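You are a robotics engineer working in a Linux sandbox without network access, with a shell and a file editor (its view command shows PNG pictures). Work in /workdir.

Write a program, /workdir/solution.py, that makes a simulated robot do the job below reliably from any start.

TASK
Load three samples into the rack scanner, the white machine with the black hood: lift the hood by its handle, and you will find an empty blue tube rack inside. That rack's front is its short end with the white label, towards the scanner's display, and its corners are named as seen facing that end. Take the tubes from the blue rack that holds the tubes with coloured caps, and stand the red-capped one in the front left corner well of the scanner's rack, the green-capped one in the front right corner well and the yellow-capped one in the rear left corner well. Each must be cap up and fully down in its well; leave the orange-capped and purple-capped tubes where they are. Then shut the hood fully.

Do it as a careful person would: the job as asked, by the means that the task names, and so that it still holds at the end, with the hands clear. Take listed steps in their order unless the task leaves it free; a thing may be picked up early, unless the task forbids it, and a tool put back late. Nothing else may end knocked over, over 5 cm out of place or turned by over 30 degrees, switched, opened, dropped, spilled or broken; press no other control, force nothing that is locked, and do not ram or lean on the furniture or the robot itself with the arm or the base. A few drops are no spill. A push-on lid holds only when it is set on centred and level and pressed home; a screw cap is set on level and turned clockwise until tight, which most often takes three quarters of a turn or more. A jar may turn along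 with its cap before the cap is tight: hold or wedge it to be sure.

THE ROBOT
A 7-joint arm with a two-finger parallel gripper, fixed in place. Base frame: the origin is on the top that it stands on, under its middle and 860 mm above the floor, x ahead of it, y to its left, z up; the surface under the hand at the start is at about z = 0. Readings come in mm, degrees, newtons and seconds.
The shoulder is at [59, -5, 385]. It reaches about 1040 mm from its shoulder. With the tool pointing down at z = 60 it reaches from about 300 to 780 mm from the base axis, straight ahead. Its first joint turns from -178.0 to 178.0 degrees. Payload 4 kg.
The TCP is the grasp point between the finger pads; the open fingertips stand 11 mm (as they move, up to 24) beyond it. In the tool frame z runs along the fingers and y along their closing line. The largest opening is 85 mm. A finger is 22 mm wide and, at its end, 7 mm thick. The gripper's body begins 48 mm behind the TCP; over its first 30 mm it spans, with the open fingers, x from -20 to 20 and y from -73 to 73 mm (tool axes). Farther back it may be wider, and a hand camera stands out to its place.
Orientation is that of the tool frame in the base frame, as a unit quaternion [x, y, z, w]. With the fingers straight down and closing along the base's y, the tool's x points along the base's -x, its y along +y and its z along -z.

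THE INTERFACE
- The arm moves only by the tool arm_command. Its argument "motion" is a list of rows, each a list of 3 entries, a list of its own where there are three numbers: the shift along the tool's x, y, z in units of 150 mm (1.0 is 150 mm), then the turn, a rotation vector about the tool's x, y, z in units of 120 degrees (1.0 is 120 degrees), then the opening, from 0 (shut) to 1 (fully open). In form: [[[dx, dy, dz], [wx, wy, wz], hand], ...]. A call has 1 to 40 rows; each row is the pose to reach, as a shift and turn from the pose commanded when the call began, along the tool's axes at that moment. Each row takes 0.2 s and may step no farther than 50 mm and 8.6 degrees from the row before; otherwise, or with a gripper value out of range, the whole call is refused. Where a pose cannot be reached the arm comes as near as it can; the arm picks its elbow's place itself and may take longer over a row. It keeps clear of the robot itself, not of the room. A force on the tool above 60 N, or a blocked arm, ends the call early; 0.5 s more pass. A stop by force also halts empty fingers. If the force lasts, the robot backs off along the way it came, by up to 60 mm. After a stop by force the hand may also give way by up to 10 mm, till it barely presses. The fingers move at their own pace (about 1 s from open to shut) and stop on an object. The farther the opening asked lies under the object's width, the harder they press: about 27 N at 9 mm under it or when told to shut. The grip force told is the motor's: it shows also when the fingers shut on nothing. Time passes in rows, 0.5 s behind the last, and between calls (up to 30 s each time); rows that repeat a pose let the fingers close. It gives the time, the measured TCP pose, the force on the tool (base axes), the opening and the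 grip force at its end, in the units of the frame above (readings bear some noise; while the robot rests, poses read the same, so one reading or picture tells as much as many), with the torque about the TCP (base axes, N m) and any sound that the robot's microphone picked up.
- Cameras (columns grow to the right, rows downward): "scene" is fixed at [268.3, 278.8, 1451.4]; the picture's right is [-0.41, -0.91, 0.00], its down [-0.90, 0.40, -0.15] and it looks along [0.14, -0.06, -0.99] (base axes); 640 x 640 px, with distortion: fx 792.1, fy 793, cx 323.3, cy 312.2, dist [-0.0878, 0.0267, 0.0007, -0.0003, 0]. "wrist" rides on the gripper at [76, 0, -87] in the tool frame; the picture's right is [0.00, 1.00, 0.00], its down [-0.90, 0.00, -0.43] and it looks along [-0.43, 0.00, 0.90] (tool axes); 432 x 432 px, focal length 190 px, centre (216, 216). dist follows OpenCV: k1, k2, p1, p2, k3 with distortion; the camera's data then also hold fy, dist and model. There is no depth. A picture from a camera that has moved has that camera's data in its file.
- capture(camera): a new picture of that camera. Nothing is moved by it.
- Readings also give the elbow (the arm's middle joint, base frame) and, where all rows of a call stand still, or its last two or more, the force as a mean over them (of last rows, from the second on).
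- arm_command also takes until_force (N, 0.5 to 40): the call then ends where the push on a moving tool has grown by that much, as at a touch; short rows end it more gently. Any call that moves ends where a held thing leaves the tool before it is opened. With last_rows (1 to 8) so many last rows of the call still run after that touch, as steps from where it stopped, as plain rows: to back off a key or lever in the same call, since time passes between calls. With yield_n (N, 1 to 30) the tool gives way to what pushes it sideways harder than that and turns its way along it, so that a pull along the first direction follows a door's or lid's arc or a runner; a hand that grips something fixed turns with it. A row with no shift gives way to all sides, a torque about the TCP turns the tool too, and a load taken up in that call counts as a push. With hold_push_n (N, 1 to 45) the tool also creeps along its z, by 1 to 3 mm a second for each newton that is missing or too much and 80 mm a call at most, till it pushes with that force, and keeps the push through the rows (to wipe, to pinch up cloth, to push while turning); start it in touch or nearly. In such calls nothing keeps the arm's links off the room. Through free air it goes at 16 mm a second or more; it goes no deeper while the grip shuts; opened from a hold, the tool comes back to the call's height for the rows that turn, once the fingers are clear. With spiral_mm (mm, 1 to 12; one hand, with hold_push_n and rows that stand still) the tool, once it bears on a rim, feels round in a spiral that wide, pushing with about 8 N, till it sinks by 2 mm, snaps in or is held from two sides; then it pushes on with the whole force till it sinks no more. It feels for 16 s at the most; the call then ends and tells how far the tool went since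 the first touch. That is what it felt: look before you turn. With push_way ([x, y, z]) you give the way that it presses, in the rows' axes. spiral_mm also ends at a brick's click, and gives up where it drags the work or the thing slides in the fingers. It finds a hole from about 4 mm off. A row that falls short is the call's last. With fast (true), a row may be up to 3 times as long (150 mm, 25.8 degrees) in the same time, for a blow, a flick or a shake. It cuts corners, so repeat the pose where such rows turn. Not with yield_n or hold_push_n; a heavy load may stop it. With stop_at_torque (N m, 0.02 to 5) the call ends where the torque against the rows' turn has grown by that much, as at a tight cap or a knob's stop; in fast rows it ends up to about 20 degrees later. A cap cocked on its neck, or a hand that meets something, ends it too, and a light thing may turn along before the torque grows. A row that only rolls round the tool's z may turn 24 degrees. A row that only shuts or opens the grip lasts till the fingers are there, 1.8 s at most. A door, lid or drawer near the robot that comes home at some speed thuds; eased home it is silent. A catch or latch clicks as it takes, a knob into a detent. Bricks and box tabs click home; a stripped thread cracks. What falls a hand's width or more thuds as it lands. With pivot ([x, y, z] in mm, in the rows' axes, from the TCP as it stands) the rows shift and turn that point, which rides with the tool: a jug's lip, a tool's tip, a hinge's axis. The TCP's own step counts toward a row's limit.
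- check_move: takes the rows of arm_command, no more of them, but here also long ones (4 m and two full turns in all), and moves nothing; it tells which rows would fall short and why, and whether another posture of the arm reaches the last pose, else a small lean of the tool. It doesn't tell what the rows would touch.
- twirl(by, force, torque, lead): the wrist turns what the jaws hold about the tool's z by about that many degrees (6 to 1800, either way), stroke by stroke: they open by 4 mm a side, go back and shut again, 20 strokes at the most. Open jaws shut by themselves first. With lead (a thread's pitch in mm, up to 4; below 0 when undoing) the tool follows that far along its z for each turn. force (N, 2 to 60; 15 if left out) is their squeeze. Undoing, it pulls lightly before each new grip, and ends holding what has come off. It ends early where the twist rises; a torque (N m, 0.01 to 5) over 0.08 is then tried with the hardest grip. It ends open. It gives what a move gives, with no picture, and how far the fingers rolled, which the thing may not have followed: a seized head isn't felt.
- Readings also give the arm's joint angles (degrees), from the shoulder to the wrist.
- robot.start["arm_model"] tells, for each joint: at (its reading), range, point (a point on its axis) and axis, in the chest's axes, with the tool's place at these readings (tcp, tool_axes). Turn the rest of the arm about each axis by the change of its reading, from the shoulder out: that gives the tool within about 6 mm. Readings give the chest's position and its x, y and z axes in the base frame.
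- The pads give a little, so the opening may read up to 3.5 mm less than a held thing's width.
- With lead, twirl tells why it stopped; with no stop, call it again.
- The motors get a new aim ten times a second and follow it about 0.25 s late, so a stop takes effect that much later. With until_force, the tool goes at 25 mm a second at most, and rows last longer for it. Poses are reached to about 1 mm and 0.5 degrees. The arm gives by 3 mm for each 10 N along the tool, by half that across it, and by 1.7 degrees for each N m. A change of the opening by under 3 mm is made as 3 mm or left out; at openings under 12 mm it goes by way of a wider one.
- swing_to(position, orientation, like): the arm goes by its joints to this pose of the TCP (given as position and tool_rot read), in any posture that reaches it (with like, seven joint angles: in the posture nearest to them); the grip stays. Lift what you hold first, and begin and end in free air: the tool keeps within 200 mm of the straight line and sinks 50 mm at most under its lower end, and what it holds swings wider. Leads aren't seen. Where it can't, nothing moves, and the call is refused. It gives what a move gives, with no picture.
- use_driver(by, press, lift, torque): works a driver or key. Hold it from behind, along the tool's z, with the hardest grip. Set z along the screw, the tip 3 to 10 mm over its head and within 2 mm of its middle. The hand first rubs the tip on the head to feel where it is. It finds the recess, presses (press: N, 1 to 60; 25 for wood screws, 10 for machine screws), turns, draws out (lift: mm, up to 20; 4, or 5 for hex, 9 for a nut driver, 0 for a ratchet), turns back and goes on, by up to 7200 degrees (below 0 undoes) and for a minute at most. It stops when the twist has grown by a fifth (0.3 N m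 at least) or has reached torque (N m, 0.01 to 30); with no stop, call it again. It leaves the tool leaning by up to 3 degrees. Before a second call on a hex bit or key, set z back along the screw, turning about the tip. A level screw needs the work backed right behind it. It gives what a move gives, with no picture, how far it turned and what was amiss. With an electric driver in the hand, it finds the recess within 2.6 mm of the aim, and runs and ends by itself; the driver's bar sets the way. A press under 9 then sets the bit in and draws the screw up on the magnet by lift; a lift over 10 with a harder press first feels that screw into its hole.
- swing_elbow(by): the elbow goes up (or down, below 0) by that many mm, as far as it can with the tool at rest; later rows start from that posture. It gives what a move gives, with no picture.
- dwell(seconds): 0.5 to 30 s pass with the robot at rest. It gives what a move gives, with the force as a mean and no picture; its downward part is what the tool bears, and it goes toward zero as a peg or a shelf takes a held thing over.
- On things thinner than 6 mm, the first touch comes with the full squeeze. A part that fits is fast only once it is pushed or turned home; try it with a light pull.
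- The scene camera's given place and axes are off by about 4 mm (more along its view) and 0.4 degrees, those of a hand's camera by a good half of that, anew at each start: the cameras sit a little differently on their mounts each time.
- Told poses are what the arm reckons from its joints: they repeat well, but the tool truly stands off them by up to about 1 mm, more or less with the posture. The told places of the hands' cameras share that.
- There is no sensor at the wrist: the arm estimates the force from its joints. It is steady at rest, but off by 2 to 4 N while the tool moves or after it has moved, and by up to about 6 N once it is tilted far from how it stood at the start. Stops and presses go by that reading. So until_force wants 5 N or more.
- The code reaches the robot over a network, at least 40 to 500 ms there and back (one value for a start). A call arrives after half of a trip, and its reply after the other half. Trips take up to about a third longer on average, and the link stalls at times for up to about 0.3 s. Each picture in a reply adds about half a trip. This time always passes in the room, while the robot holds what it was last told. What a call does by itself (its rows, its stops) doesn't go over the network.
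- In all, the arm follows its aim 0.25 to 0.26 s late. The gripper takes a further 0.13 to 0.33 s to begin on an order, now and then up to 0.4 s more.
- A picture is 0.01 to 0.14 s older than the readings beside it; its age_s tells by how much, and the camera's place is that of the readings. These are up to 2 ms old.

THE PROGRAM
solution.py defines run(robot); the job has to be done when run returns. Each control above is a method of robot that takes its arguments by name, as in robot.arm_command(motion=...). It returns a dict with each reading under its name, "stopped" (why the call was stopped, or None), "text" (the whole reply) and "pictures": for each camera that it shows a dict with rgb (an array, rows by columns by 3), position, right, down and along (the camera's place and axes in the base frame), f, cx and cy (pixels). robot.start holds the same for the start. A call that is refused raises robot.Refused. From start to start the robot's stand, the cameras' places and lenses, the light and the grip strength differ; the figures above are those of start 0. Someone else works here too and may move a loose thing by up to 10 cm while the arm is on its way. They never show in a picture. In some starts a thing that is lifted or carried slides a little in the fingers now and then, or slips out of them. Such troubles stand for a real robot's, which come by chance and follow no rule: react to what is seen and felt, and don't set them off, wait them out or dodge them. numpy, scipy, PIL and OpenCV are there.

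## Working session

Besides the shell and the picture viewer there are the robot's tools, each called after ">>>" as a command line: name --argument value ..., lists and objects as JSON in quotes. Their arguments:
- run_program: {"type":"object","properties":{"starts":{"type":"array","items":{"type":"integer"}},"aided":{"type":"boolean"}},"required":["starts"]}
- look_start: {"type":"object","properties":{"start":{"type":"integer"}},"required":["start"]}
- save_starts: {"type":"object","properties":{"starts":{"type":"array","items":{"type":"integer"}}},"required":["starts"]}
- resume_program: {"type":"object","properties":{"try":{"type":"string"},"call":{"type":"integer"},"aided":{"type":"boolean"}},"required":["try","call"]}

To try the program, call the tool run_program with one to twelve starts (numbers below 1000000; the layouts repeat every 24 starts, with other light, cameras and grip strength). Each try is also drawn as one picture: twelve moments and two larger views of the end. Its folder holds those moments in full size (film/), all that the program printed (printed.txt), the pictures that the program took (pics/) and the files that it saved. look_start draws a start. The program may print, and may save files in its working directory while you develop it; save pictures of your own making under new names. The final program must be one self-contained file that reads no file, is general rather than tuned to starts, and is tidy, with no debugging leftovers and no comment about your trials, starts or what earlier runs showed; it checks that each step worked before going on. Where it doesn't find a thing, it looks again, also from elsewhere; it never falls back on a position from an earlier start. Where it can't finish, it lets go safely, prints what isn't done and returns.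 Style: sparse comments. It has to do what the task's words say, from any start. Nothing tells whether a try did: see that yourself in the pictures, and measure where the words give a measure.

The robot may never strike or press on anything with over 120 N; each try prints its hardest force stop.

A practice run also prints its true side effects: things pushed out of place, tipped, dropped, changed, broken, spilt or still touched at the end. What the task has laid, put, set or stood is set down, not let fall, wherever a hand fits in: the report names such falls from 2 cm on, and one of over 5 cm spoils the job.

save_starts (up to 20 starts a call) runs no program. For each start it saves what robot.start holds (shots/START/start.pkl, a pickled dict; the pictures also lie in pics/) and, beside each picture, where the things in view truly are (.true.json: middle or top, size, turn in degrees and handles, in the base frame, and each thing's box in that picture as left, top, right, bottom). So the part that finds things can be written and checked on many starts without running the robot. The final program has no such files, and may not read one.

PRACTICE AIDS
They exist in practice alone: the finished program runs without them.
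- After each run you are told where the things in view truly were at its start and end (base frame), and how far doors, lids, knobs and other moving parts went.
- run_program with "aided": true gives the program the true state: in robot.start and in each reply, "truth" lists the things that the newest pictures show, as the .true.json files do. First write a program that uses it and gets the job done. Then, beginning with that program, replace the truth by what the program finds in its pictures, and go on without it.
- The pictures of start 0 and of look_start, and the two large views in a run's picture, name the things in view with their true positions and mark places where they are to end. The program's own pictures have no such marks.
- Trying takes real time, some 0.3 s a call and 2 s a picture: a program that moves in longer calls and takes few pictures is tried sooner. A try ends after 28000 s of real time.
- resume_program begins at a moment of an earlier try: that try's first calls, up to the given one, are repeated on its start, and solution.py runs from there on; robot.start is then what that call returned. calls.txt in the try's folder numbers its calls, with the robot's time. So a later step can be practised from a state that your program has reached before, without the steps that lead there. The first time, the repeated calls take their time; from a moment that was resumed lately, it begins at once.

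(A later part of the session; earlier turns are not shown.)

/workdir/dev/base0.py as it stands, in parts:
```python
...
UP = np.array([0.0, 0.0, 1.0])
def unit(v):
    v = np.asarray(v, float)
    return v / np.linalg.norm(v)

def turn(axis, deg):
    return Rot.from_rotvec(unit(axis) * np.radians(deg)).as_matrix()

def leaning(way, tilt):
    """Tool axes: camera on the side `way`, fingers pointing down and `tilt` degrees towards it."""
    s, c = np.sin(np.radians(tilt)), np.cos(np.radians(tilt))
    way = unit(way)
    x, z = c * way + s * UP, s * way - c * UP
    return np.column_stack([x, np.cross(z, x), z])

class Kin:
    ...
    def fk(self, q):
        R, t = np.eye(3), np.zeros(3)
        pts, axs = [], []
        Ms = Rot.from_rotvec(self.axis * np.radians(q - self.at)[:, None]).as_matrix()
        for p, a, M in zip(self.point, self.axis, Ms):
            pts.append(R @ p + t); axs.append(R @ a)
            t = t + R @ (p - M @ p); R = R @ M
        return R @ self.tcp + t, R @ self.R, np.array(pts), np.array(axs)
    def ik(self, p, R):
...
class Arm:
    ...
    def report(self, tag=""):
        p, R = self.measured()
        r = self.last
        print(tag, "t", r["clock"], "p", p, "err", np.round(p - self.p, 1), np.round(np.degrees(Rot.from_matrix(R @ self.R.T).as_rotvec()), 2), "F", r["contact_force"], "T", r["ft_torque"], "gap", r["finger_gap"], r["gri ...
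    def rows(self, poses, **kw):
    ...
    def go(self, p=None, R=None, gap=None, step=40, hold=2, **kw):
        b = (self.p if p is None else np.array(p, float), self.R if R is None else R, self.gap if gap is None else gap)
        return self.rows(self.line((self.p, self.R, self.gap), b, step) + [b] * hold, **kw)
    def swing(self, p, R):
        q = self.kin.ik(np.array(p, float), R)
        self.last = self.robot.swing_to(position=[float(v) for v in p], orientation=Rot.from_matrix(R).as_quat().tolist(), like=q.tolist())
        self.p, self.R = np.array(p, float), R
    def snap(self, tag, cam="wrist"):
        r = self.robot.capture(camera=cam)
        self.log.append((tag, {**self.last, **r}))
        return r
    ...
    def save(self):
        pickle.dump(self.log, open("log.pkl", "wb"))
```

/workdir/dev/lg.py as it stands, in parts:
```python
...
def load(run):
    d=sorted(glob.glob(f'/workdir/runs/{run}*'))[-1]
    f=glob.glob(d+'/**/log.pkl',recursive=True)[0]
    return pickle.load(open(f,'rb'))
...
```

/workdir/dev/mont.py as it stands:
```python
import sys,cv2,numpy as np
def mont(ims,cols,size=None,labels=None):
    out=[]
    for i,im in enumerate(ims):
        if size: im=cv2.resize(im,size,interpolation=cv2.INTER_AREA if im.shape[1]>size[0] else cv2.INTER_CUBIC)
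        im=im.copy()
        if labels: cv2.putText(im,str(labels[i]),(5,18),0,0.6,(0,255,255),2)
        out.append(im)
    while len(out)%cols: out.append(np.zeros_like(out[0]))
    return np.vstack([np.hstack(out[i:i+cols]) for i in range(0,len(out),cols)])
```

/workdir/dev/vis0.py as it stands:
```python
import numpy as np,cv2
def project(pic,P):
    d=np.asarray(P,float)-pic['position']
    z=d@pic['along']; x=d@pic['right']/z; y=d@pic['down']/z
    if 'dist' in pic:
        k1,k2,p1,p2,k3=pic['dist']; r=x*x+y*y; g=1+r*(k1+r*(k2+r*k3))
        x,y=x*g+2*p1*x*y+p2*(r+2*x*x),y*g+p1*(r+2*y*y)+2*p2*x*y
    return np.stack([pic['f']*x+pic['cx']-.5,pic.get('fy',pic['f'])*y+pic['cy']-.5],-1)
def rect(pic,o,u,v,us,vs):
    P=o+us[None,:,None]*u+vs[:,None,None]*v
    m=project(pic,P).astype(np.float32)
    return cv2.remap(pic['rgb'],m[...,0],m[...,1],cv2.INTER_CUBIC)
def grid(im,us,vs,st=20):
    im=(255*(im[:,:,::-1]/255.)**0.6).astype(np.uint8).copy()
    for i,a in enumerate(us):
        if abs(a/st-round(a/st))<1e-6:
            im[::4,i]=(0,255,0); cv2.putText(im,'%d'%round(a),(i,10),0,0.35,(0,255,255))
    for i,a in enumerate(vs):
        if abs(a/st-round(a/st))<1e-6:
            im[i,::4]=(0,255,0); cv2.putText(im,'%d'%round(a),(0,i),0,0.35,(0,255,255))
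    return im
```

View /workdir/dev/z.png

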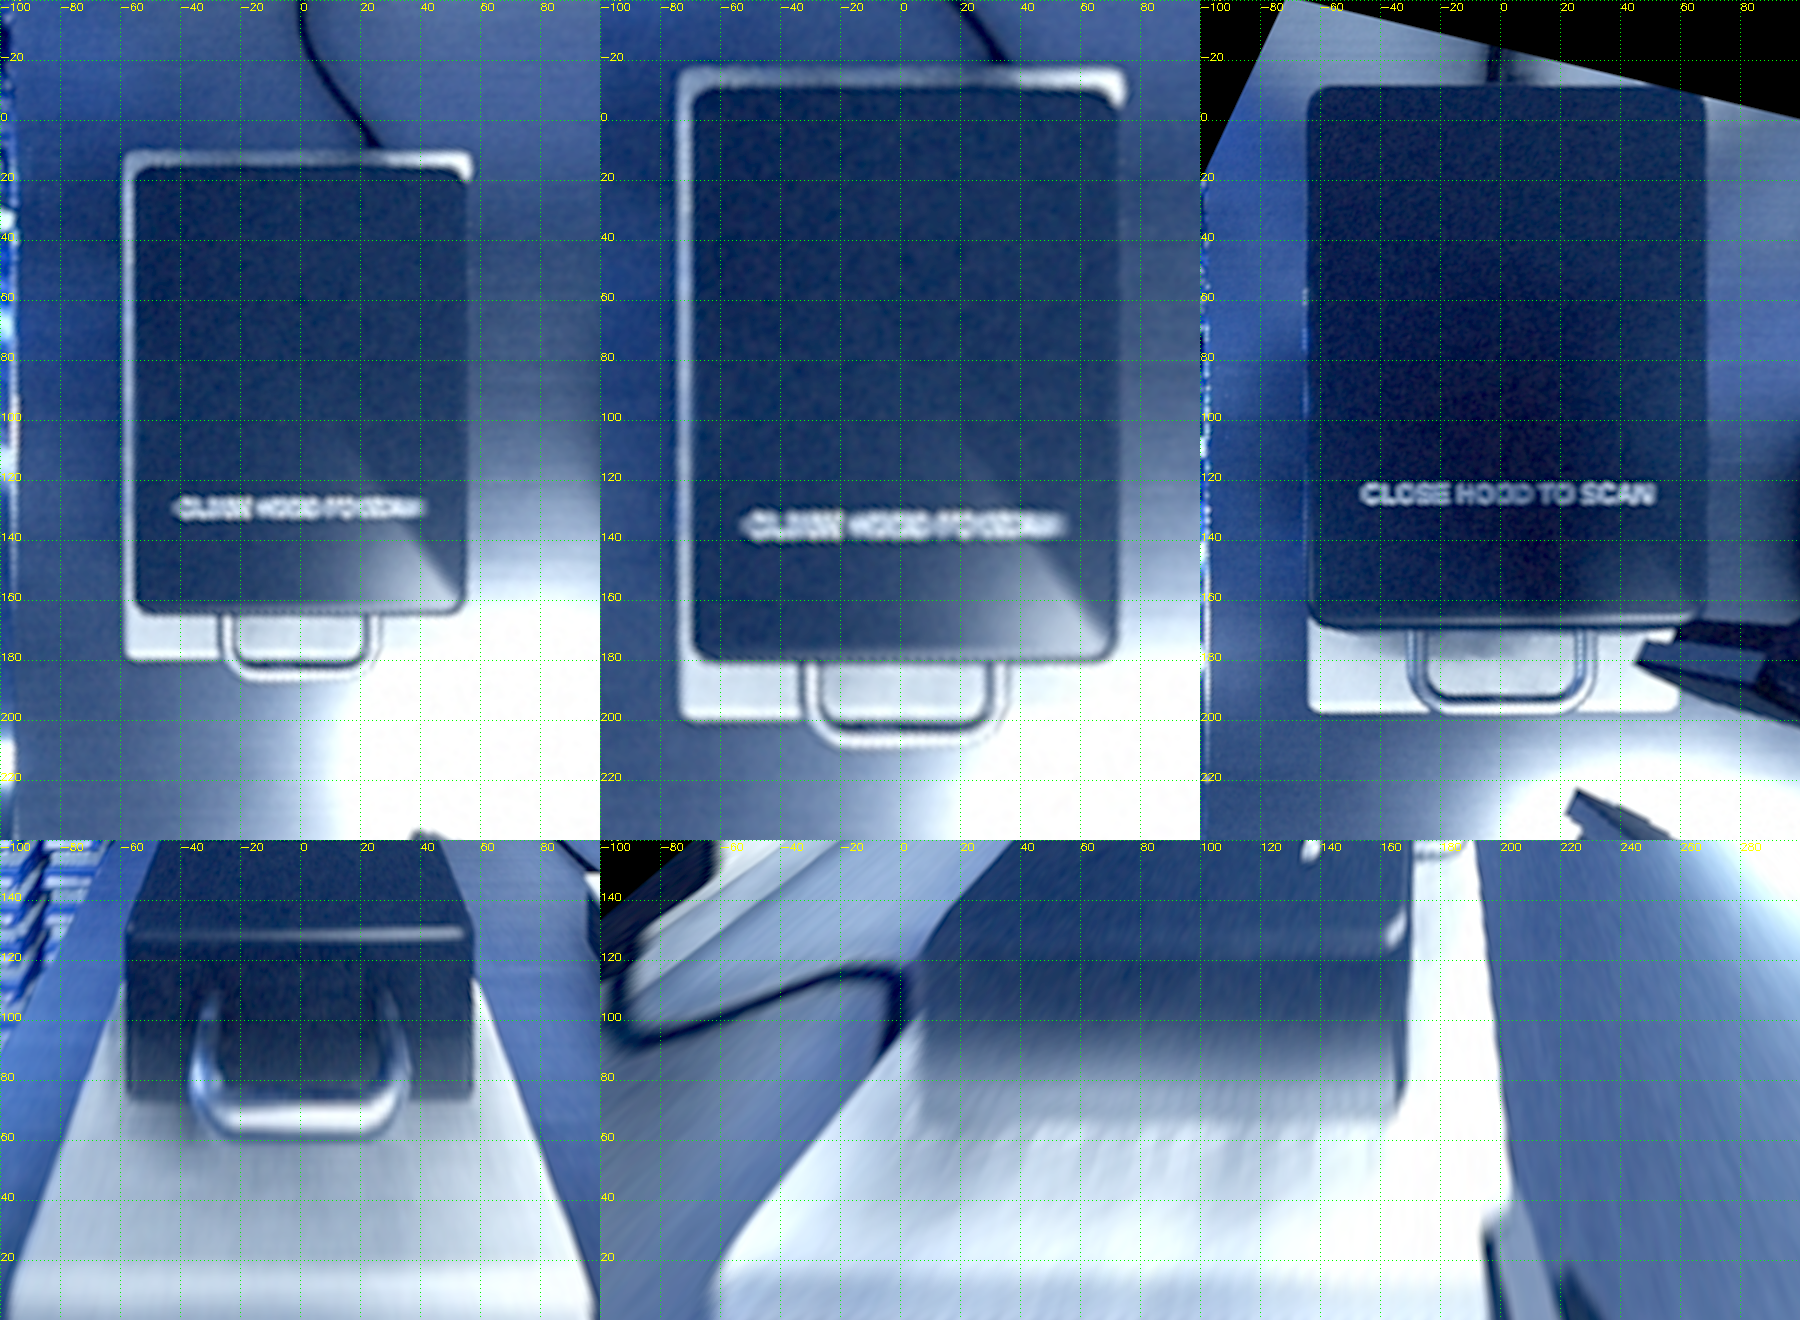

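```bash
cd /workdir/dev; python3 - <<'E'
s=open('base0.py').read()
a=s.index('        print(tag, "t"'); b=s.index('\n',a)
s=s[:a]+'''        print(tag, "t", r["clock"], "p", p, "e", np.round(p - self.p, 1), "F", r["contact_force"], "gap", r["finger_gap"], r["gripper_force"], "q", [round(v) for v in r["joint angles"]], r["stopped"] or "", {k: v for k, v in r.items() if k not in KNOWN} or "")'''+s[b:]
s=s.replace('UP = np',"""KNOWN=['stopped', 'text', 'clock', 'position', 'tool_rot', 'contact_force', 'mean force', 'ft_torque', 'finger_gap', 'gripper_force', 'joint angles', 'elbow', "joints allow a turn about the tool's z of", 'chest position', 'chest axes', 'truth', 'pictures']\nUP = np""",1)
open('base0.py','w').write(s)
E
cat > e2.py <<'E'

def run(robot):
    A = Arm(robot)
    h = [t for t in robot.start["truth"] if t["name"] == "scanner hood"][0]
    ax = unit(h["axis"]); piv = np.array(h["pivot"]); piv[2] = 0; fw = np.cross(UP, ax)
    W = lambda a, f, z: piv + a * ax + f * fw + z * UP
    def hp(al, back=0):
        R = turn(ax, -20 + 0.25 * al) @ leaning(ax, 20)
        bar = W(0, 0, 80) + turn(ax, al) @ (194 * fw + 30 * UP)
        return bar - (14 + back) * R[:, 2], R
    def tr(*names):
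        print([(t["name"], t.get("centre", t.get("top")), t.get("tilt"), t.get("now"), t.get("yaw")) for t in A.log[-1][1]["truth"] if any(n in t["name"] for n in names)])
    try:
        A.swing(*hp(0, 120)); A.report("swing")
        A.go(*hp(0, 30), gap=20, hold=4); A.snap("h_pre")
        A.go(*hp(0), until_force=8); A.report("at"); A.snap("h_at")
        A.go(gap=0, hold=0); A.report("grip")
        for a0 in range(0, 100, 20):
            A.rows([(*hp(a), 0) for a in list(np.linspace(a0, min(a0 + 20, 99), 8)[1:]) + [min(a0 + 20, 99)] * 2]); A.report("arc%d" % a0)
        A.snap("h_open"); tr("hood")
        A.go(gap=20, hold=0); A.report("rel")
        A.go(*hp(99, 50)); A.report("back"); A.snap("h_rel"); tr("hood")
        R = leaning(turn(UP, -25) @ ax, 15)
        A.go(W(-40, 120, 320), R); A.snap("in_hi"); A.snap("scene", "scene")
        A.go(W(-60, 120, 200), gap=85, hold=4); A.snap("in_mid")
        A.go(W(-55, 110, 140)); A.snap("in_lo")
        print([t for t in A.log[-1][1]["truth"] if "empty" in t["name"] or "scan" in t["name"]])
        A.go(W(-120, 140, 220))
        R1 = leaning(turn(UP, 60) @ ax, 15)
        t = W(-398.5, -40.5, 0)
        A.swing(t + 160 * UP, R1); A.report("swing")
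        A.go(t + 60 * UP - 18 * R1[:, 2], gap=24, hold=4); A.report("go")
        A.go(t + 37 * UP - 18 * R1[:, 2], until_force=8); A.report("down")
        A.go(gap=0, hold=0); A.report("grip")
        A.go(A.p + 35 * UP, step=8); A.report("lift")
        A.go(A.p + 120 * UP); A.snap("held")
        A.swing(W(-80, 140, 220), R); A.snap("held2")
        w = W(31.5, 139.5, 0) - 18 * R[:, 2]
        A.go(w + 140 * UP)
        for off in ((0, 0), (1, 0), (0, 1), (-1, 0), (0, -1), (1.7, 0), (0, 1.7), (-1.7, 0), (0, -1.7), (2.5, 0), (0, 2.5), (0, 0)):
            p = w + off[0] * ax + off[1] * fw
            A.go(p + 137 * UP); A.report("above")
            A.go(p + 111 * UP, step=3, until_force=6); A.report("ins %s" % (off,))
            A.snap("ins%s" % (off,)); tr("red cap", "empty rack")
            A.go(p + 140 * UP, step=10)
        A.go(p + 100 * UP, step=3, until_force=6); A.report("deep"); print(A.last["text"])
        A.snap("deep"); tr("red cap", "empty rack")
    finally:
        A.save()
E
cat base0.py e2.py > ../solution.py
```

```text
(no output)
```

>>> run_program --starts '[4]' --aided true

```text
start 4: the program crashed; ended at 0 s after 1 calls; force stops 0; side effects: none; picture: runs/004_start4/film.png
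truly, at the start (base frame, mm): scanner hood middle [122.0, 750.0, 113.0], turned to -0.0 degrees (shut 0.0, open 100.0); empty rack well h1 top [71.0, 718.0, 76.0], turned -90.0 degrees; tube cap middle [251.0, 351.0, 42.0], turned -90.0 degrees; tube cap middle [251.0, 315.0, 42.0], turned -90.0 degrees; tube cap middle [251.0, 288.0, 42.0], turned -90.0 degrees; tube reader middle [100.0, 540.0, 31.0], turned -90.0 degrees
truly, at the end (base frame, mm): scanner hood middle [122.0, 750.0, 113.0], turned to -0.0 degrees (shut 0.0, open 100.0); empty rack well h1 top [71.0, 718.0, 76.0], turned -90.0 degrees; tube cap middle [251.0, 351.0, 42.0], turned -90.0 degrees; tube cap middle [251.0, 315.0, 42.0], turned -90.0 degrees; tube cap middle [251.0, 288.0, 42.0], turned -90.0 degrees; tube reader middle [100.0, 540.0, 31.0], turned -90.0 degrees
truly, parts that move: scanner hood turns from 0 (shut) to 100 (open) degrees: -0 at the start, -0 to -0 on the way, -0 at the end
Traceback (most recent call last):
  File "solution.py", line 116, in run
    A.swing(*hp(0, 120)); A.report("swing")
    ~~~~~~~^^^^^^^^^^^^^
  File "solution.py", line 93, in swing
    self.last = self.robot.swing_to(position=[float(v) for v in p], orientation=Rot.from_matrix(R).as_quat().tolist(), like=q.tolist())
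                ~~~~~~~~~~~~~~~~~~~^^^^^^^^^^^^^^^^^^^^^^^^^^^^^^^^^^^^^^^^^^^^^^^^^^^^^^^^^^^^^^^^^^^^^^^^^^^^^^^^^^^^^^^^^^^^^^^^^^^^
Refused: it found no way there; nothing moved
```

```bash
cd /workdir/dev; cat > t1.py <<'E'
from base0 import *
import json
np.set_printoptions(precision=0,suppress=True)
for i in (0,1,2,4):
    s=pickle.load(open(f'../shots/{i}/start.pkl','rb'))
    k=Kin(s)
    h=[t for t in json.load(open(f'../shots/{i}/pics/000_scene.true.json'))['things'] if t['name']=='scanner hood'][0]
    ax=unit(h['axis']);piv=np.array(h['pivot']);piv[2]=0;fw=np.cross(UP,ax)
    W=lambda a,f,z: piv+a*ax+f*fw+z*UP
    def hp(al, back=0):
        R = turn(ax, -20 + 0.25 * al) @ leaning(ax, 20)
        bar = W(0, 0, 80) + turn(ax, al) @ (194 * fw + 30 * UP)
        return bar - (14 + back) * R[:, 2], R
    print(i,s['chest position'],s['chest axes'],k.point[0])
    for a,b in ((0,120),(0,0),(50,0),(80,0),(100,0),(100,50)): print(a,b,k.ik(*hp(a,b)))
    q1=k.ik(*hp(0,120))
    print([k.fk(k.at+(q1-k.at)*t)[0] for t in np.linspace(0,1,5)])
E
python3 t1.py
```

```text
0 [-0.2, 0.0, 384.9] [[1.0, 0.0002, 0.0], [-0.0002, 1.0, 0.0], [0.0, 0.0, 1.0]] [ 60.   0. 257.]
0 120 [ 60.  36.   0.  99.  42.  37. -43.]
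0 0 [ 54.  50.   0.  95.  54.  27. -53.]
50 0 [36. 35.  0. 89.  7. 35.  5.]
80 0 [ 22.  38.   0.  78. -11.  46.  30.]
100 0 [ 13.  44.   0.  68. -18.  54.  40.]
100 50 [ 12.  40.   0.  67. -17.  60.  39.]
[array([521., 153., 433.]), array([530., 220., 367.]), array([520., 288., 310.]), array([491., 352., 264.]), array([443., 411., 228.])]
1 [0.0, -0.1, 384.7] [[1.0, -0.0004, 0.0], [0.0004, 1.0, 0.0], [0.0, 0.0, 1.0]] [ 60.  -0. 256.]
0 120 [ 13.  45.   0.  81.  34.  44. -33.]
0 0 [  9.  58.   0.  75.  39.  36. -35.]
50 0 [-7. 45.  0. 70.  7. 44.  4.]
80 0 [-20.  48.   0.  58.  -8.  55.  23.]
100 0 [-27.  55.   0.  46. -15.  64.  31.]
100 50 [-28.  51.   0.  45. -15.  69.  31.]
[array([472., -68., 453.]), array([526., -83., 403.]), array([588., -76., 351.]), array([652., -41., 293.]), array([704.,  27., 228.])]
2 [-0.1, -0.1, 384.9] [[1.0, 0.0002, 0.0], [-0.0002, 1.0, 0.0], [0.0, 0.0, 1.0]] [ 60.  -0. 257.]
0 120 [ 58.  41.   0.  88.  37.  40. -36.]
0 0 [ 53.  54.   0.  83.  44.  32. -41.]
50 0 [37. 41.  0. 78.  7. 40.  5.]
80 0 [24. 44.  0. 66. -9. 52. 26.]
100 0 [ 16.  50.   0.  55. -16.  60.  35.]
100 50 [ 14.  47.   0.  54. -16.  65.  35.]
[array([ 441., -134.,  469.]), array([511., -57., 414.]), array([567.,  69., 360.]), array([570., 248., 297.]), array([479., 446., 228.])]
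4 [0.1, 0.1, 384.5] [[1.0, -0.0002, 0.0], [0.0002, 1.0, 0.0], [0.0, 0.0, 1.0]] [ 60.   0. 256.]
0 120 [107.  54.   0.  60.  30.  55. -29.]
0 0 [103.  66.   0.  54.  32.  48. -29.]
50 0 [89. 53.  0. 53.  8. 54. -2.]
80 0 [77. 55.  0. 43. -5. 62. 15.]
100 0 [ 69.  61.   0.  32. -12.  70.  22.]
100 50 [ 68.  57.   0.  32. -12.  74.  22.]
[array([ 67., 370., 436.]), array([ 70., 464., 399.]), array([ 56., 555., 352.]), array([ 23., 636., 295.]), array([-27., 704., 228.])]
```

View /workdir/runs/003_start0/film.png

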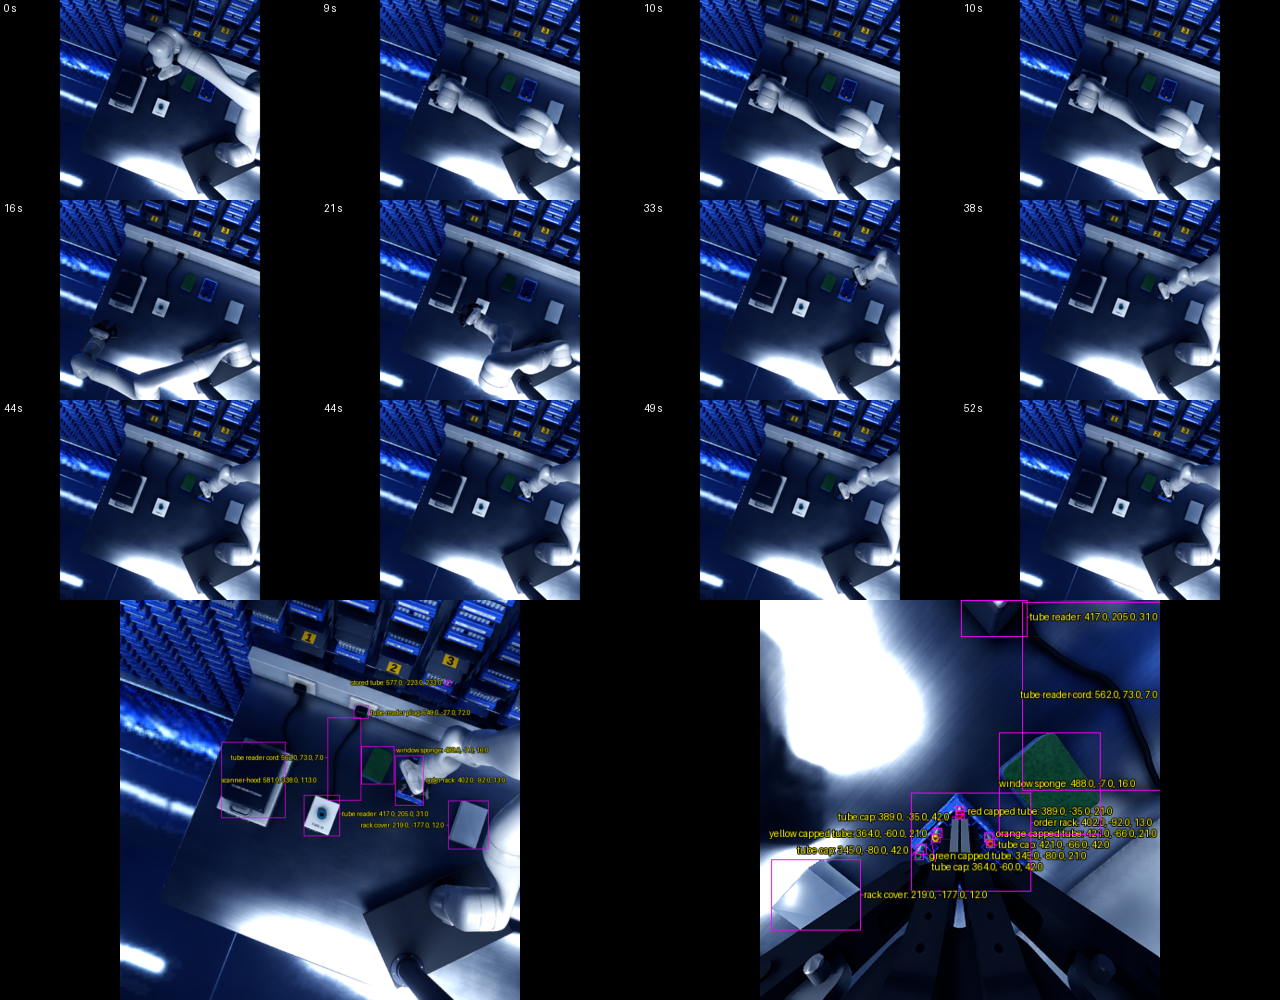

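```bash
cd /workdir/dev; cat > t2.py <<'E'
from vis0 import *
import pickle
us=np.arange(-240,240)/1.;vs=np.arange(240,-240,-1)/1.
a=[]
for i in (0,5,11,4):
    s=pickle.load(open(f'../shots/{i}/start.pkl','rb'))
    a.append(grid(rect(s['pictures']['scene'],np.array([0,0,100.]),np.array([1.,0,0]),np.array([0,1.,0]),us,vs),us,vs,50))
cv2.imwrite('z.png',np.hstack(a))
E
python3 t2.py
cat > e3.py <<'E'

def run(robot):
    A = Arm(robot)
    h = [t for t in robot.start["truth"] if t["name"] == "scanner hood"][0]
    ax = unit(h["axis"]); piv = np.array(h["pivot"]); piv[2] = 0; fw = np.cross(UP, ax)
    W = lambda a, f, z: piv + a * ax + f * fw + z * UP
    def hp(al, back=0):
        R = turn(ax, -20 + 0.25 * al) @ leaning(ax, 20)
        bar = W(0, 0, 80) + turn(ax, al) @ (194 * fw + 30 * UP)
        return bar - (14 + back) * R[:, 2], R
    p, R = hp(0, 120)
    print(robot.check_move(motion=[[(A.R.T @ (p - A.p) / 150).tolist(), (np.degrees(Rot.from_matrix(A.R.T @ R).as_rotvec()) / 120).tolist(), 1]]))
    for f in (60, 100, 140, 170, 200, 230, 260, 300):
        try:
            A.swing(W(-30, f, 250), leaning(ax, 20)); A.report("swing %d" % f)
        except robot.Refused as e:
            print(f, e)
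    A.go(p, R); A.report("go"); print(A.last["text"])
    A.go(*hp(0, 40)); A.report("go"); print(A.last["text"])
E
cat base0.py e3.py > ../solution.py
```

```text
(no output)
```

View /workdir/dev/z.png

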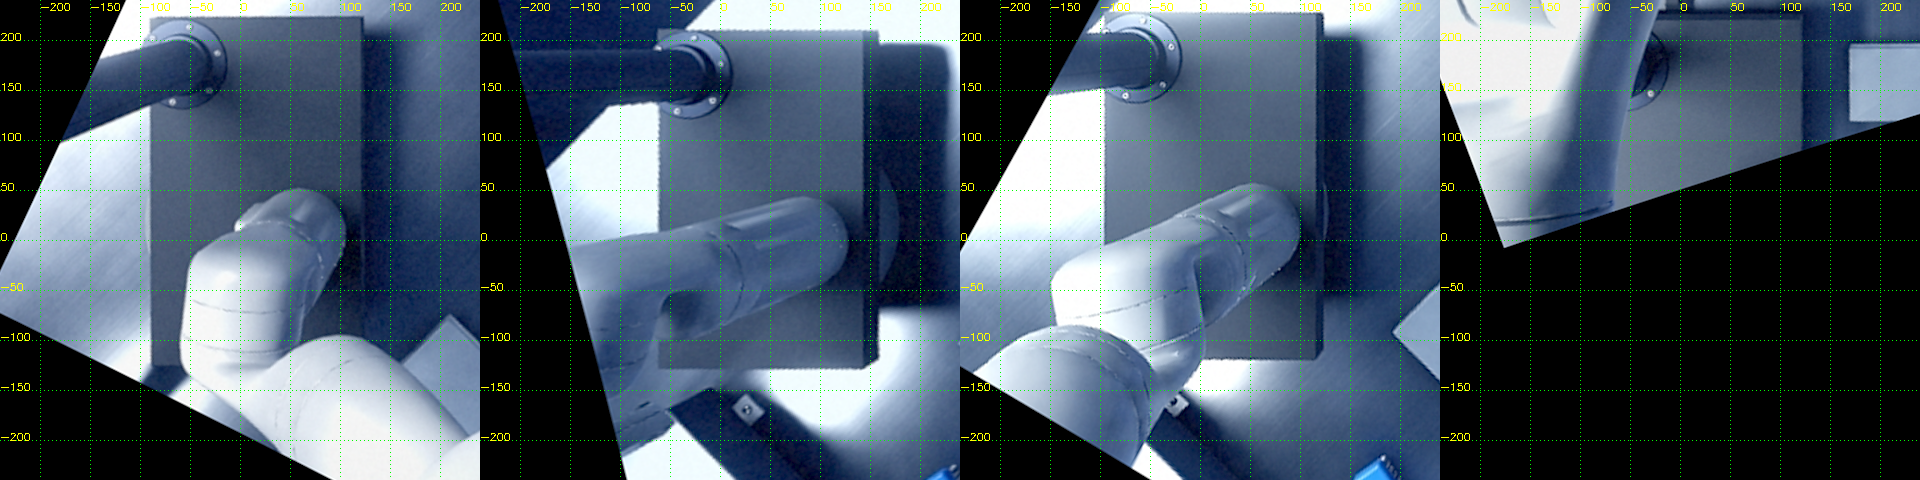

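>>> run_program --starts '[4]' --aided true

```text
start 4: the program ran to its end; ended at 15 s after 11 calls; force stops 0; side effects: none; picture: runs/005_start4/film.png
truly, at the start (base frame, mm): scanner hood middle [122.0, 750.0, 113.0], turned to -0.0 degrees (shut 0.0, open 100.0); empty rack well h1 top [71.0, 718.0, 76.0], turned -90.0 degrees; tube cap middle [251.0, 351.0, 42.0], turned -90.0 degrees; tube cap middle [251.0, 315.0, 42.0], turned -90.0 degrees; tube cap middle [251.0, 288.0, 42.0], turned -90.0 degrees; tube reader middle [100.0, 540.0, 31.0], turned -90.0 degrees
truly, at the end (base frame, mm): scanner hood middle [122.0, 750.0, 113.0], turned to -0.0 degrees (shut 0.0, open 100.0); scan key middle [10.0, 698.0, 30.0], slid to -0.0 (shut 0.0, open 2.0); rack scanner middle [120.0, 750.0, 43.0], turned -90.0 degrees; tube reader middle [100.0, 540.0, 31.0], turned -90.0 degrees; rack scanner cord middle [334.0, 730.0, 9.0]; tube reader cord middle [296.0, 549.0, 7.0]; rack scanner plug middle [428.0, 730.0, 72.0], turned -90.0 degrees; window sponge middle [300.0, 440.0, 16.0]
truly, parts that move: scanner hood turns from 0 (shut) to 100 (open) degrees: -0 at the start, -0 to -0 on the way, -0 at the end; scan key slides from 0 (shut) to 2 (open) mm: -0 at the start, -0 to -0 on the way, -0 at the end
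': [251.0, 315.0, 42.0], 'size': [8.0, 8.0, 4.0], 'yaw': -90.0, 'tilt': 0, 'foot_top_z': [40.0, 44.0]}, {'name': 'tube cap', 'centre': [251.0, 288.0, 42.0], 'size': [8.0, 8.0, 4.0], 'yaw': -90.0, 'tilt': 0, 'foot_top_z': [40.0, 44.0]}, {'name': 'tube reader', 'centre': [100.0, 540.0, 31.0], 'size': [76.0, 96.0, 62.0], 'yaw': -90.0, 'tilt': 0, 'foot_top_z': [0.0, 62.0]}], 'pictures': {}}
swing 60 t 5.0 p [150.4 719.7 249.8] e [ 0.4 -0.3 -0.2] F [0.5, -1.1, 1.4] gap 85.1 0.0 q [82, 51, 0, 60, -4, 50, 11]  
swing 100 t 6.0 p [110.  719.5 249.4] e [ 0.  -0.5 -0.6] F [1.1, 0.3, 0.2] gap 85.1 0.0 q [86, 50, 1, 61, -3, 49, 6]  
swing 140 t 7.0 p [ 69.5 719.9 250.6] e [-0.5 -0.1  0.6] F [1.1, 0.7, -0.3] gap 85.1 0.0 q [89, 50, 0, 61, 0, 49, 1]  
swing 170 t 8.2 p [ 39.6 720.2 249.9] e [-0.4  0.2 -0.1] F [1.1, 0.1, -0.6] gap 85.1 0.1 q [92, 50, 1, 61, 0, 49, -2]  
swing 200 t 9.2 p [ 10.2 720.  249.6] e [ 0.2  0.  -0.4] F [1.0, 0.4, 0.7] gap 85.1 0.0 q [95, 50, 1, 61, 1, 49, -5]  
swing 230 t 10.2 p [-19.7 720.4 250.2] e [0.3 0.4 0.2] F [2.0, 0.8, -0.4] gap 85.1 0.0 q [98, 51, 2, 60, 2, 50, -8]  
swing 260 t 11.1 p [-50.4 719.7 249.7] e [-0.4 -0.3 -0.3] F [1.3, -0.4, 0.5] gap 85.1 0.0 q [100, 51, 1, 58, 4, 51, -12]  
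swing 300 t 12.2 p [-89.4 720.1 250.1] e [0.6 0.1 0.1] F [1.8, 0.6, 1.2] gap 85.1 0.1 q [104, 53, 0, 56, 6, 53, -17]  
go t 13.8 p [-26.9 703.6 228.3] e [ 0.2 -0.6 -0. ] F [0.3, -0.1, -0.7] gap 85.1 0.1 q [112, 54, 11, 61, 19, 52, -23]  
clock: 13.8
position: [-26.9, 703.6, 228.3]
tool_rot: [0.664, 0.707, 0.243, 0.001]
contact_force: [0.3, -0.1, -0.7]
mean force: [0.39, -0.05, -0.65]
ft_torque: [-0.03, 0.2, 0.13]
finger_gap: 85.1
gripper_force: 0.1
joint angles: [112.3, 54.1, 11.4, 61.0, 19.0, 52.4, -23.0]
elbow: [-63.9, 318.1, 630.9]
joints allow a turn about the tool's z of: [190.0, -220.0]
chest position: [0.1, 0.1, 384.5]
chest axes: [[1.0, 0.0, 0.0], [0.0, 1.0, 0.0], [0.0, 0.0, 1.0]]
go t 15.2 p [ -0.9 731.2 157.2] e [ 0.5 -0.3 -0.5] F [0.9, -1.1, 0.7] gap 85.1 0.0 q [109, 62, 11, 58, 19, 47, -23]  
clock: 15.2
position: [-0.9, 731.2, 157.2]
tool_rot: [0.664, 0.707, 0.243, 0.001]
contact_force: [0.9, -1.1, 0.7]
mean force: [0.66, -0.52, 0.58]
ft_torque: [0.0, 0.24, 0.08]
finger_gap: 85.1
gripper_force: 0.0
joint angles: [108.9, 61.9, 11.1, 57.7, 19.1, 47.1, -22.7]
elbow: [-55.0, 353.1, 581.9]
joints allow a turn about the tool's z of: [190.0, -220.0]
chest position: [0.1, 0.1, 384.5]
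chest axes: [[1.0, 0.0, 0.0], [0.0, 1.0, 0.0], [0.0, 0.0, 1.0]]
```

```bash
cd /workdir; head -c 500 runs/005_start4/printed.txt; echo; ls runs/005_start4/film; cd dev; python3 -c "
from mont import *
import glob
f=sorted(glob.glob('../runs/005_start4/film/*'))
cv2.imwrite('z.png',mont([cv2.imread(f[i]) for i in (5,11)]+[cv2.imread(f'../shots/{i}/pics/000_scene.png') for i in (12,17)],4,(480,480)))
"
```

```text
{'stopped': None, 'text': 'every row is in reach', 'every row is in reach': '', 'truth': [{'name': 'scanner hood', 'centre': [122.0, 750.0, 113.0], 'handles': [[16.0, 750.0, 110.0]], 'moves': 'turns', 'axis': [0.0, 1.0, 0.0], 'pivot': [210.0, 750.0, 80.0], 'now': -0.0, 'shut_open': [0.0, 100.0]}, {'name': 'empty rack well h1', 'top': [71.0, 718.0, 76.0], 'size': [8.0, 8.0], 'yaw': -90.0}, {'name': 'tube cap', 'centre': [251.0, 351.0, 42.0], 'size': [8.0, 8.0, 4.0], 'yaw': -90.0, 'tilt': 0, 'foot
00_0s.png
01_0s.png
02_6s.png
03_6s.png
04_6s.png
05_6s.png
06_11s.png
07_11s.png
08_11s.png
09_11s.png
10_15s.png
11_15s.png
```

View /workdir/dev/z.png

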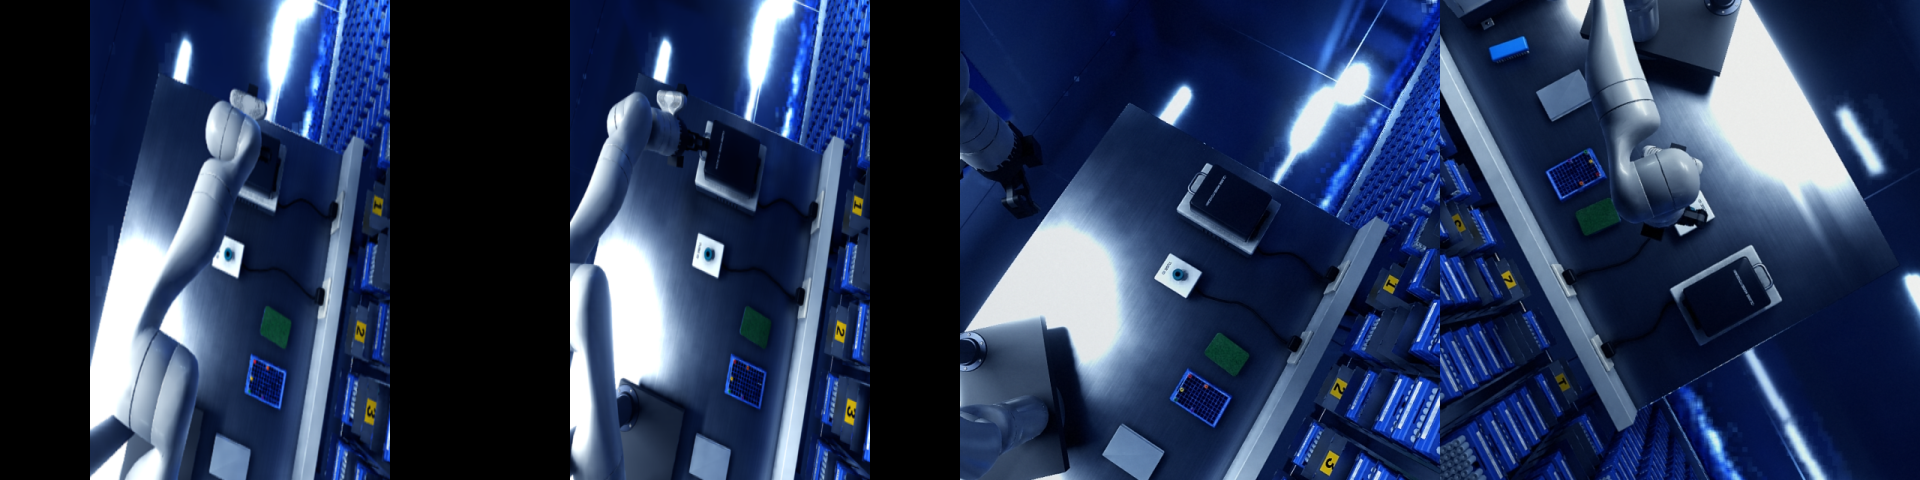

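```bash
cd /workdir/dev; python3 - <<'E'
s=open('base0.py').read()
s=s.replace('''        self.last = self.robot.swing_to(position=[float(v) for v in p], orientation=Rot.from_matrix(R).as_quat().tolist(), like=q.tolist())
''','''        try:
            self.last = self.robot.swing_to(position=[float(v) for v in p], orientation=Rot.from_matrix(R).as_quat().tolist(), like=q.tolist())
        except self.robot.Refused as e:
            print("REFUSED", e, q)
            return self.go(p, R)
''')
open('base0.py','w').write(s)
s=open('e2.py').read()
s=s.replace('-20 + 0.25 * al','-10 + 0.1 * al')
open('e2.py','w').write(s)
E
cat base0.py e2.py > ../solution.py
```

```text
(no output)
```

>>> run_program --starts '[4]' --aided true

```text
start 4: the program ran to its end; ended at 124 s after 83 calls; force stops 0; side effects: vial red is still touched; vial red/cap is still touched; picture: runs/006_start4/film.png
truly, at the start (base frame, mm): scanner hood middle [122.0, 750.0, 113.0], turned to -0.0 degrees (shut 0.0, open 100.0); empty rack well h1 top [71.0, 718.0, 76.0], turned -90.0 degrees; tube cap middle [251.0, 351.0, 42.0], turned -90.0 degrees; tube cap middle [251.0, 315.0, 42.0], turned -90.0 degrees; tube cap middle [251.0, 288.0, 42.0], turned -90.0 degrees; tube reader middle [100.0, 540.0, 31.0], turned -90.0 degrees
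truly, at the end (base frame, mm): scanner hood middle [258.0, 750.0, 162.0], turned to 100.0 degrees (shut 0.0, open 100.0); red capped tube middle [71.0, 780.0, 95.0], turned -172.0 degrees; empty rack well a1 top [70.0, 780.0, 76.0], turned -90.0 degrees; empty rack well a12 top [169.0, 781.0, 76.0], turned -90.0 degrees; empty rack well h1 top [71.0, 717.0, 76.0], turned -90.0 degrees; tube cap middle [71.0, 780.0, 116.0], turned -173.0 degrees; empty tube rack middle [120.0, 749.0, 87.0], turned -90.0 degrees; rack scanner middle [120.0, 750.0, 43.0], turned -90.0 degrees; tube reader middle [100.0, 540.0, 31.0], turned -90.0 degrees; rack scanner cord middle [334.0, 730.0, 9.0]; tube reader cord middle [296.0, 549.0, 7.0]; rack scanner plug middle [428.0, 730.0, 72.0], turned -90.0 degrees; window sponge middle [300.0, 440.0, 16.0]; tube reader plug middle [428.0, 540.0, 72.0], turned -90.0 degrees
truly, parts that move: scanner hood turns from 0 (shut) to 100 (open) degrees: -0 at the start, -0 to 100 on the way, 100 at the end
ked; the commanded pose now lies on the row's line, as far along as the tool got"}
[('red capped tube', [67.0, 782.0, 118.0], 0, None, -173.0), ('empty rack well a1', [71.0, 781.0, 76.0], None, None, -90.0), ('empty rack well a12', [170.0, 781.0, 76.0], None, None, -90.0), ('empty rack well h1', [71.0, 718.0, 76.0], None, None, -90.0)]
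above t 116.0 p [ 69.  776.3 154. ] e [ 0.5 -1.  -0.4] F [0.3, 0.8, -0.5] gap 8.5 45.1 q [92, 71, 0, 32, 8, 64, -29]  
ins (0, 0) t 118.8 p [ 68.8 776.7 128.6] e [ 0.3 -0.6  0.2] F [1.0, -0.5, 1.4] gap 8.5 44.6 q [92, 72, 0, 33, 8, 61, -30]  
[('red capped tube', [71.0, 780.0, 95.0], 0, None, -173.0), ('empty rack well a1', [71.0, 780.0, 76.0], None, None, -90.0), ('empty rack well a12', [170.0, 781.0, 76.0], None, None, -90.0), ('empty rack well h1', [71.0, 717.0, 76.0], None, None, -90.0)]
STOP t 123.5 p [ 68.7 776.7 128.7] e [ 0.2 -0.6 11.3] F [0.2, -0.2, 2.0] gap 8.5 44.6 q [92, 73, 0, 33, 8, 62, -30] stopped in row 12: the force on the tool changed by as much as was asked; the commanded pose now lies on the row's line, as far along as the tool got {'stopped in row 12': "the force on the tool changed by as much as was asked; the commanded pose now lies on the row's line, as far along as the tool got"}
deep t 123.5 p [ 68.7 776.7 128.7] e [0. 0. 0.] F [0.2, -0.2, 2.0] gap 8.5 44.6 q [92, 73, 0, 33, 8, 62, -30] stopped in row 12: the force on the tool changed by as much as was asked; the commanded pose now lies on the row's line, as far along as the tool got {'stopped in row 12': "the force on the tool changed by as much as was asked; the commanded pose now lies on the row's line, as far along as the tool got"}
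clock: 123.5
position: [68.7, 776.7, 128.7]
tool_rot: [0.836, 0.533, 0.109, -0.07]
contact_force: [0.2, -0.2, 2.0]
ft_torque: [0.01, 0.11, 0.11]
finger_gap: 8.5
gripper_force: 44.6
joint angles: [91.9, 72.6, -0.2, 32.8, 7.8, 61.5, -29.8]
elbow: [51.9, 401.0, 511.1]
joints allow a turn about the tool's z of: [160.0, -210.0]
chest position: [0.1, 0.1, 384.5]
chest axes: [[1.0, 0.0, 0.0], [0.0, 1.0, 0.0], [0.0, 0.0, 1.0]]
stopped in row 12: the force on the tool changed by as much as was asked; the commanded pose now lies on the row's line, as far along as the tool got
[('red capped tube', [71.0, 780.0, 95.0], 0, None, -172.0), ('empty rack well a1', [70.0, 780.0, 76.0], None, None, -90.0), ('empty rack well a12', [169.0, 781.0, 76.0], None, None, -90.0), ('empty rack well h1', [71.0, 717.0, 76.0], None, None, -90.0)]
```

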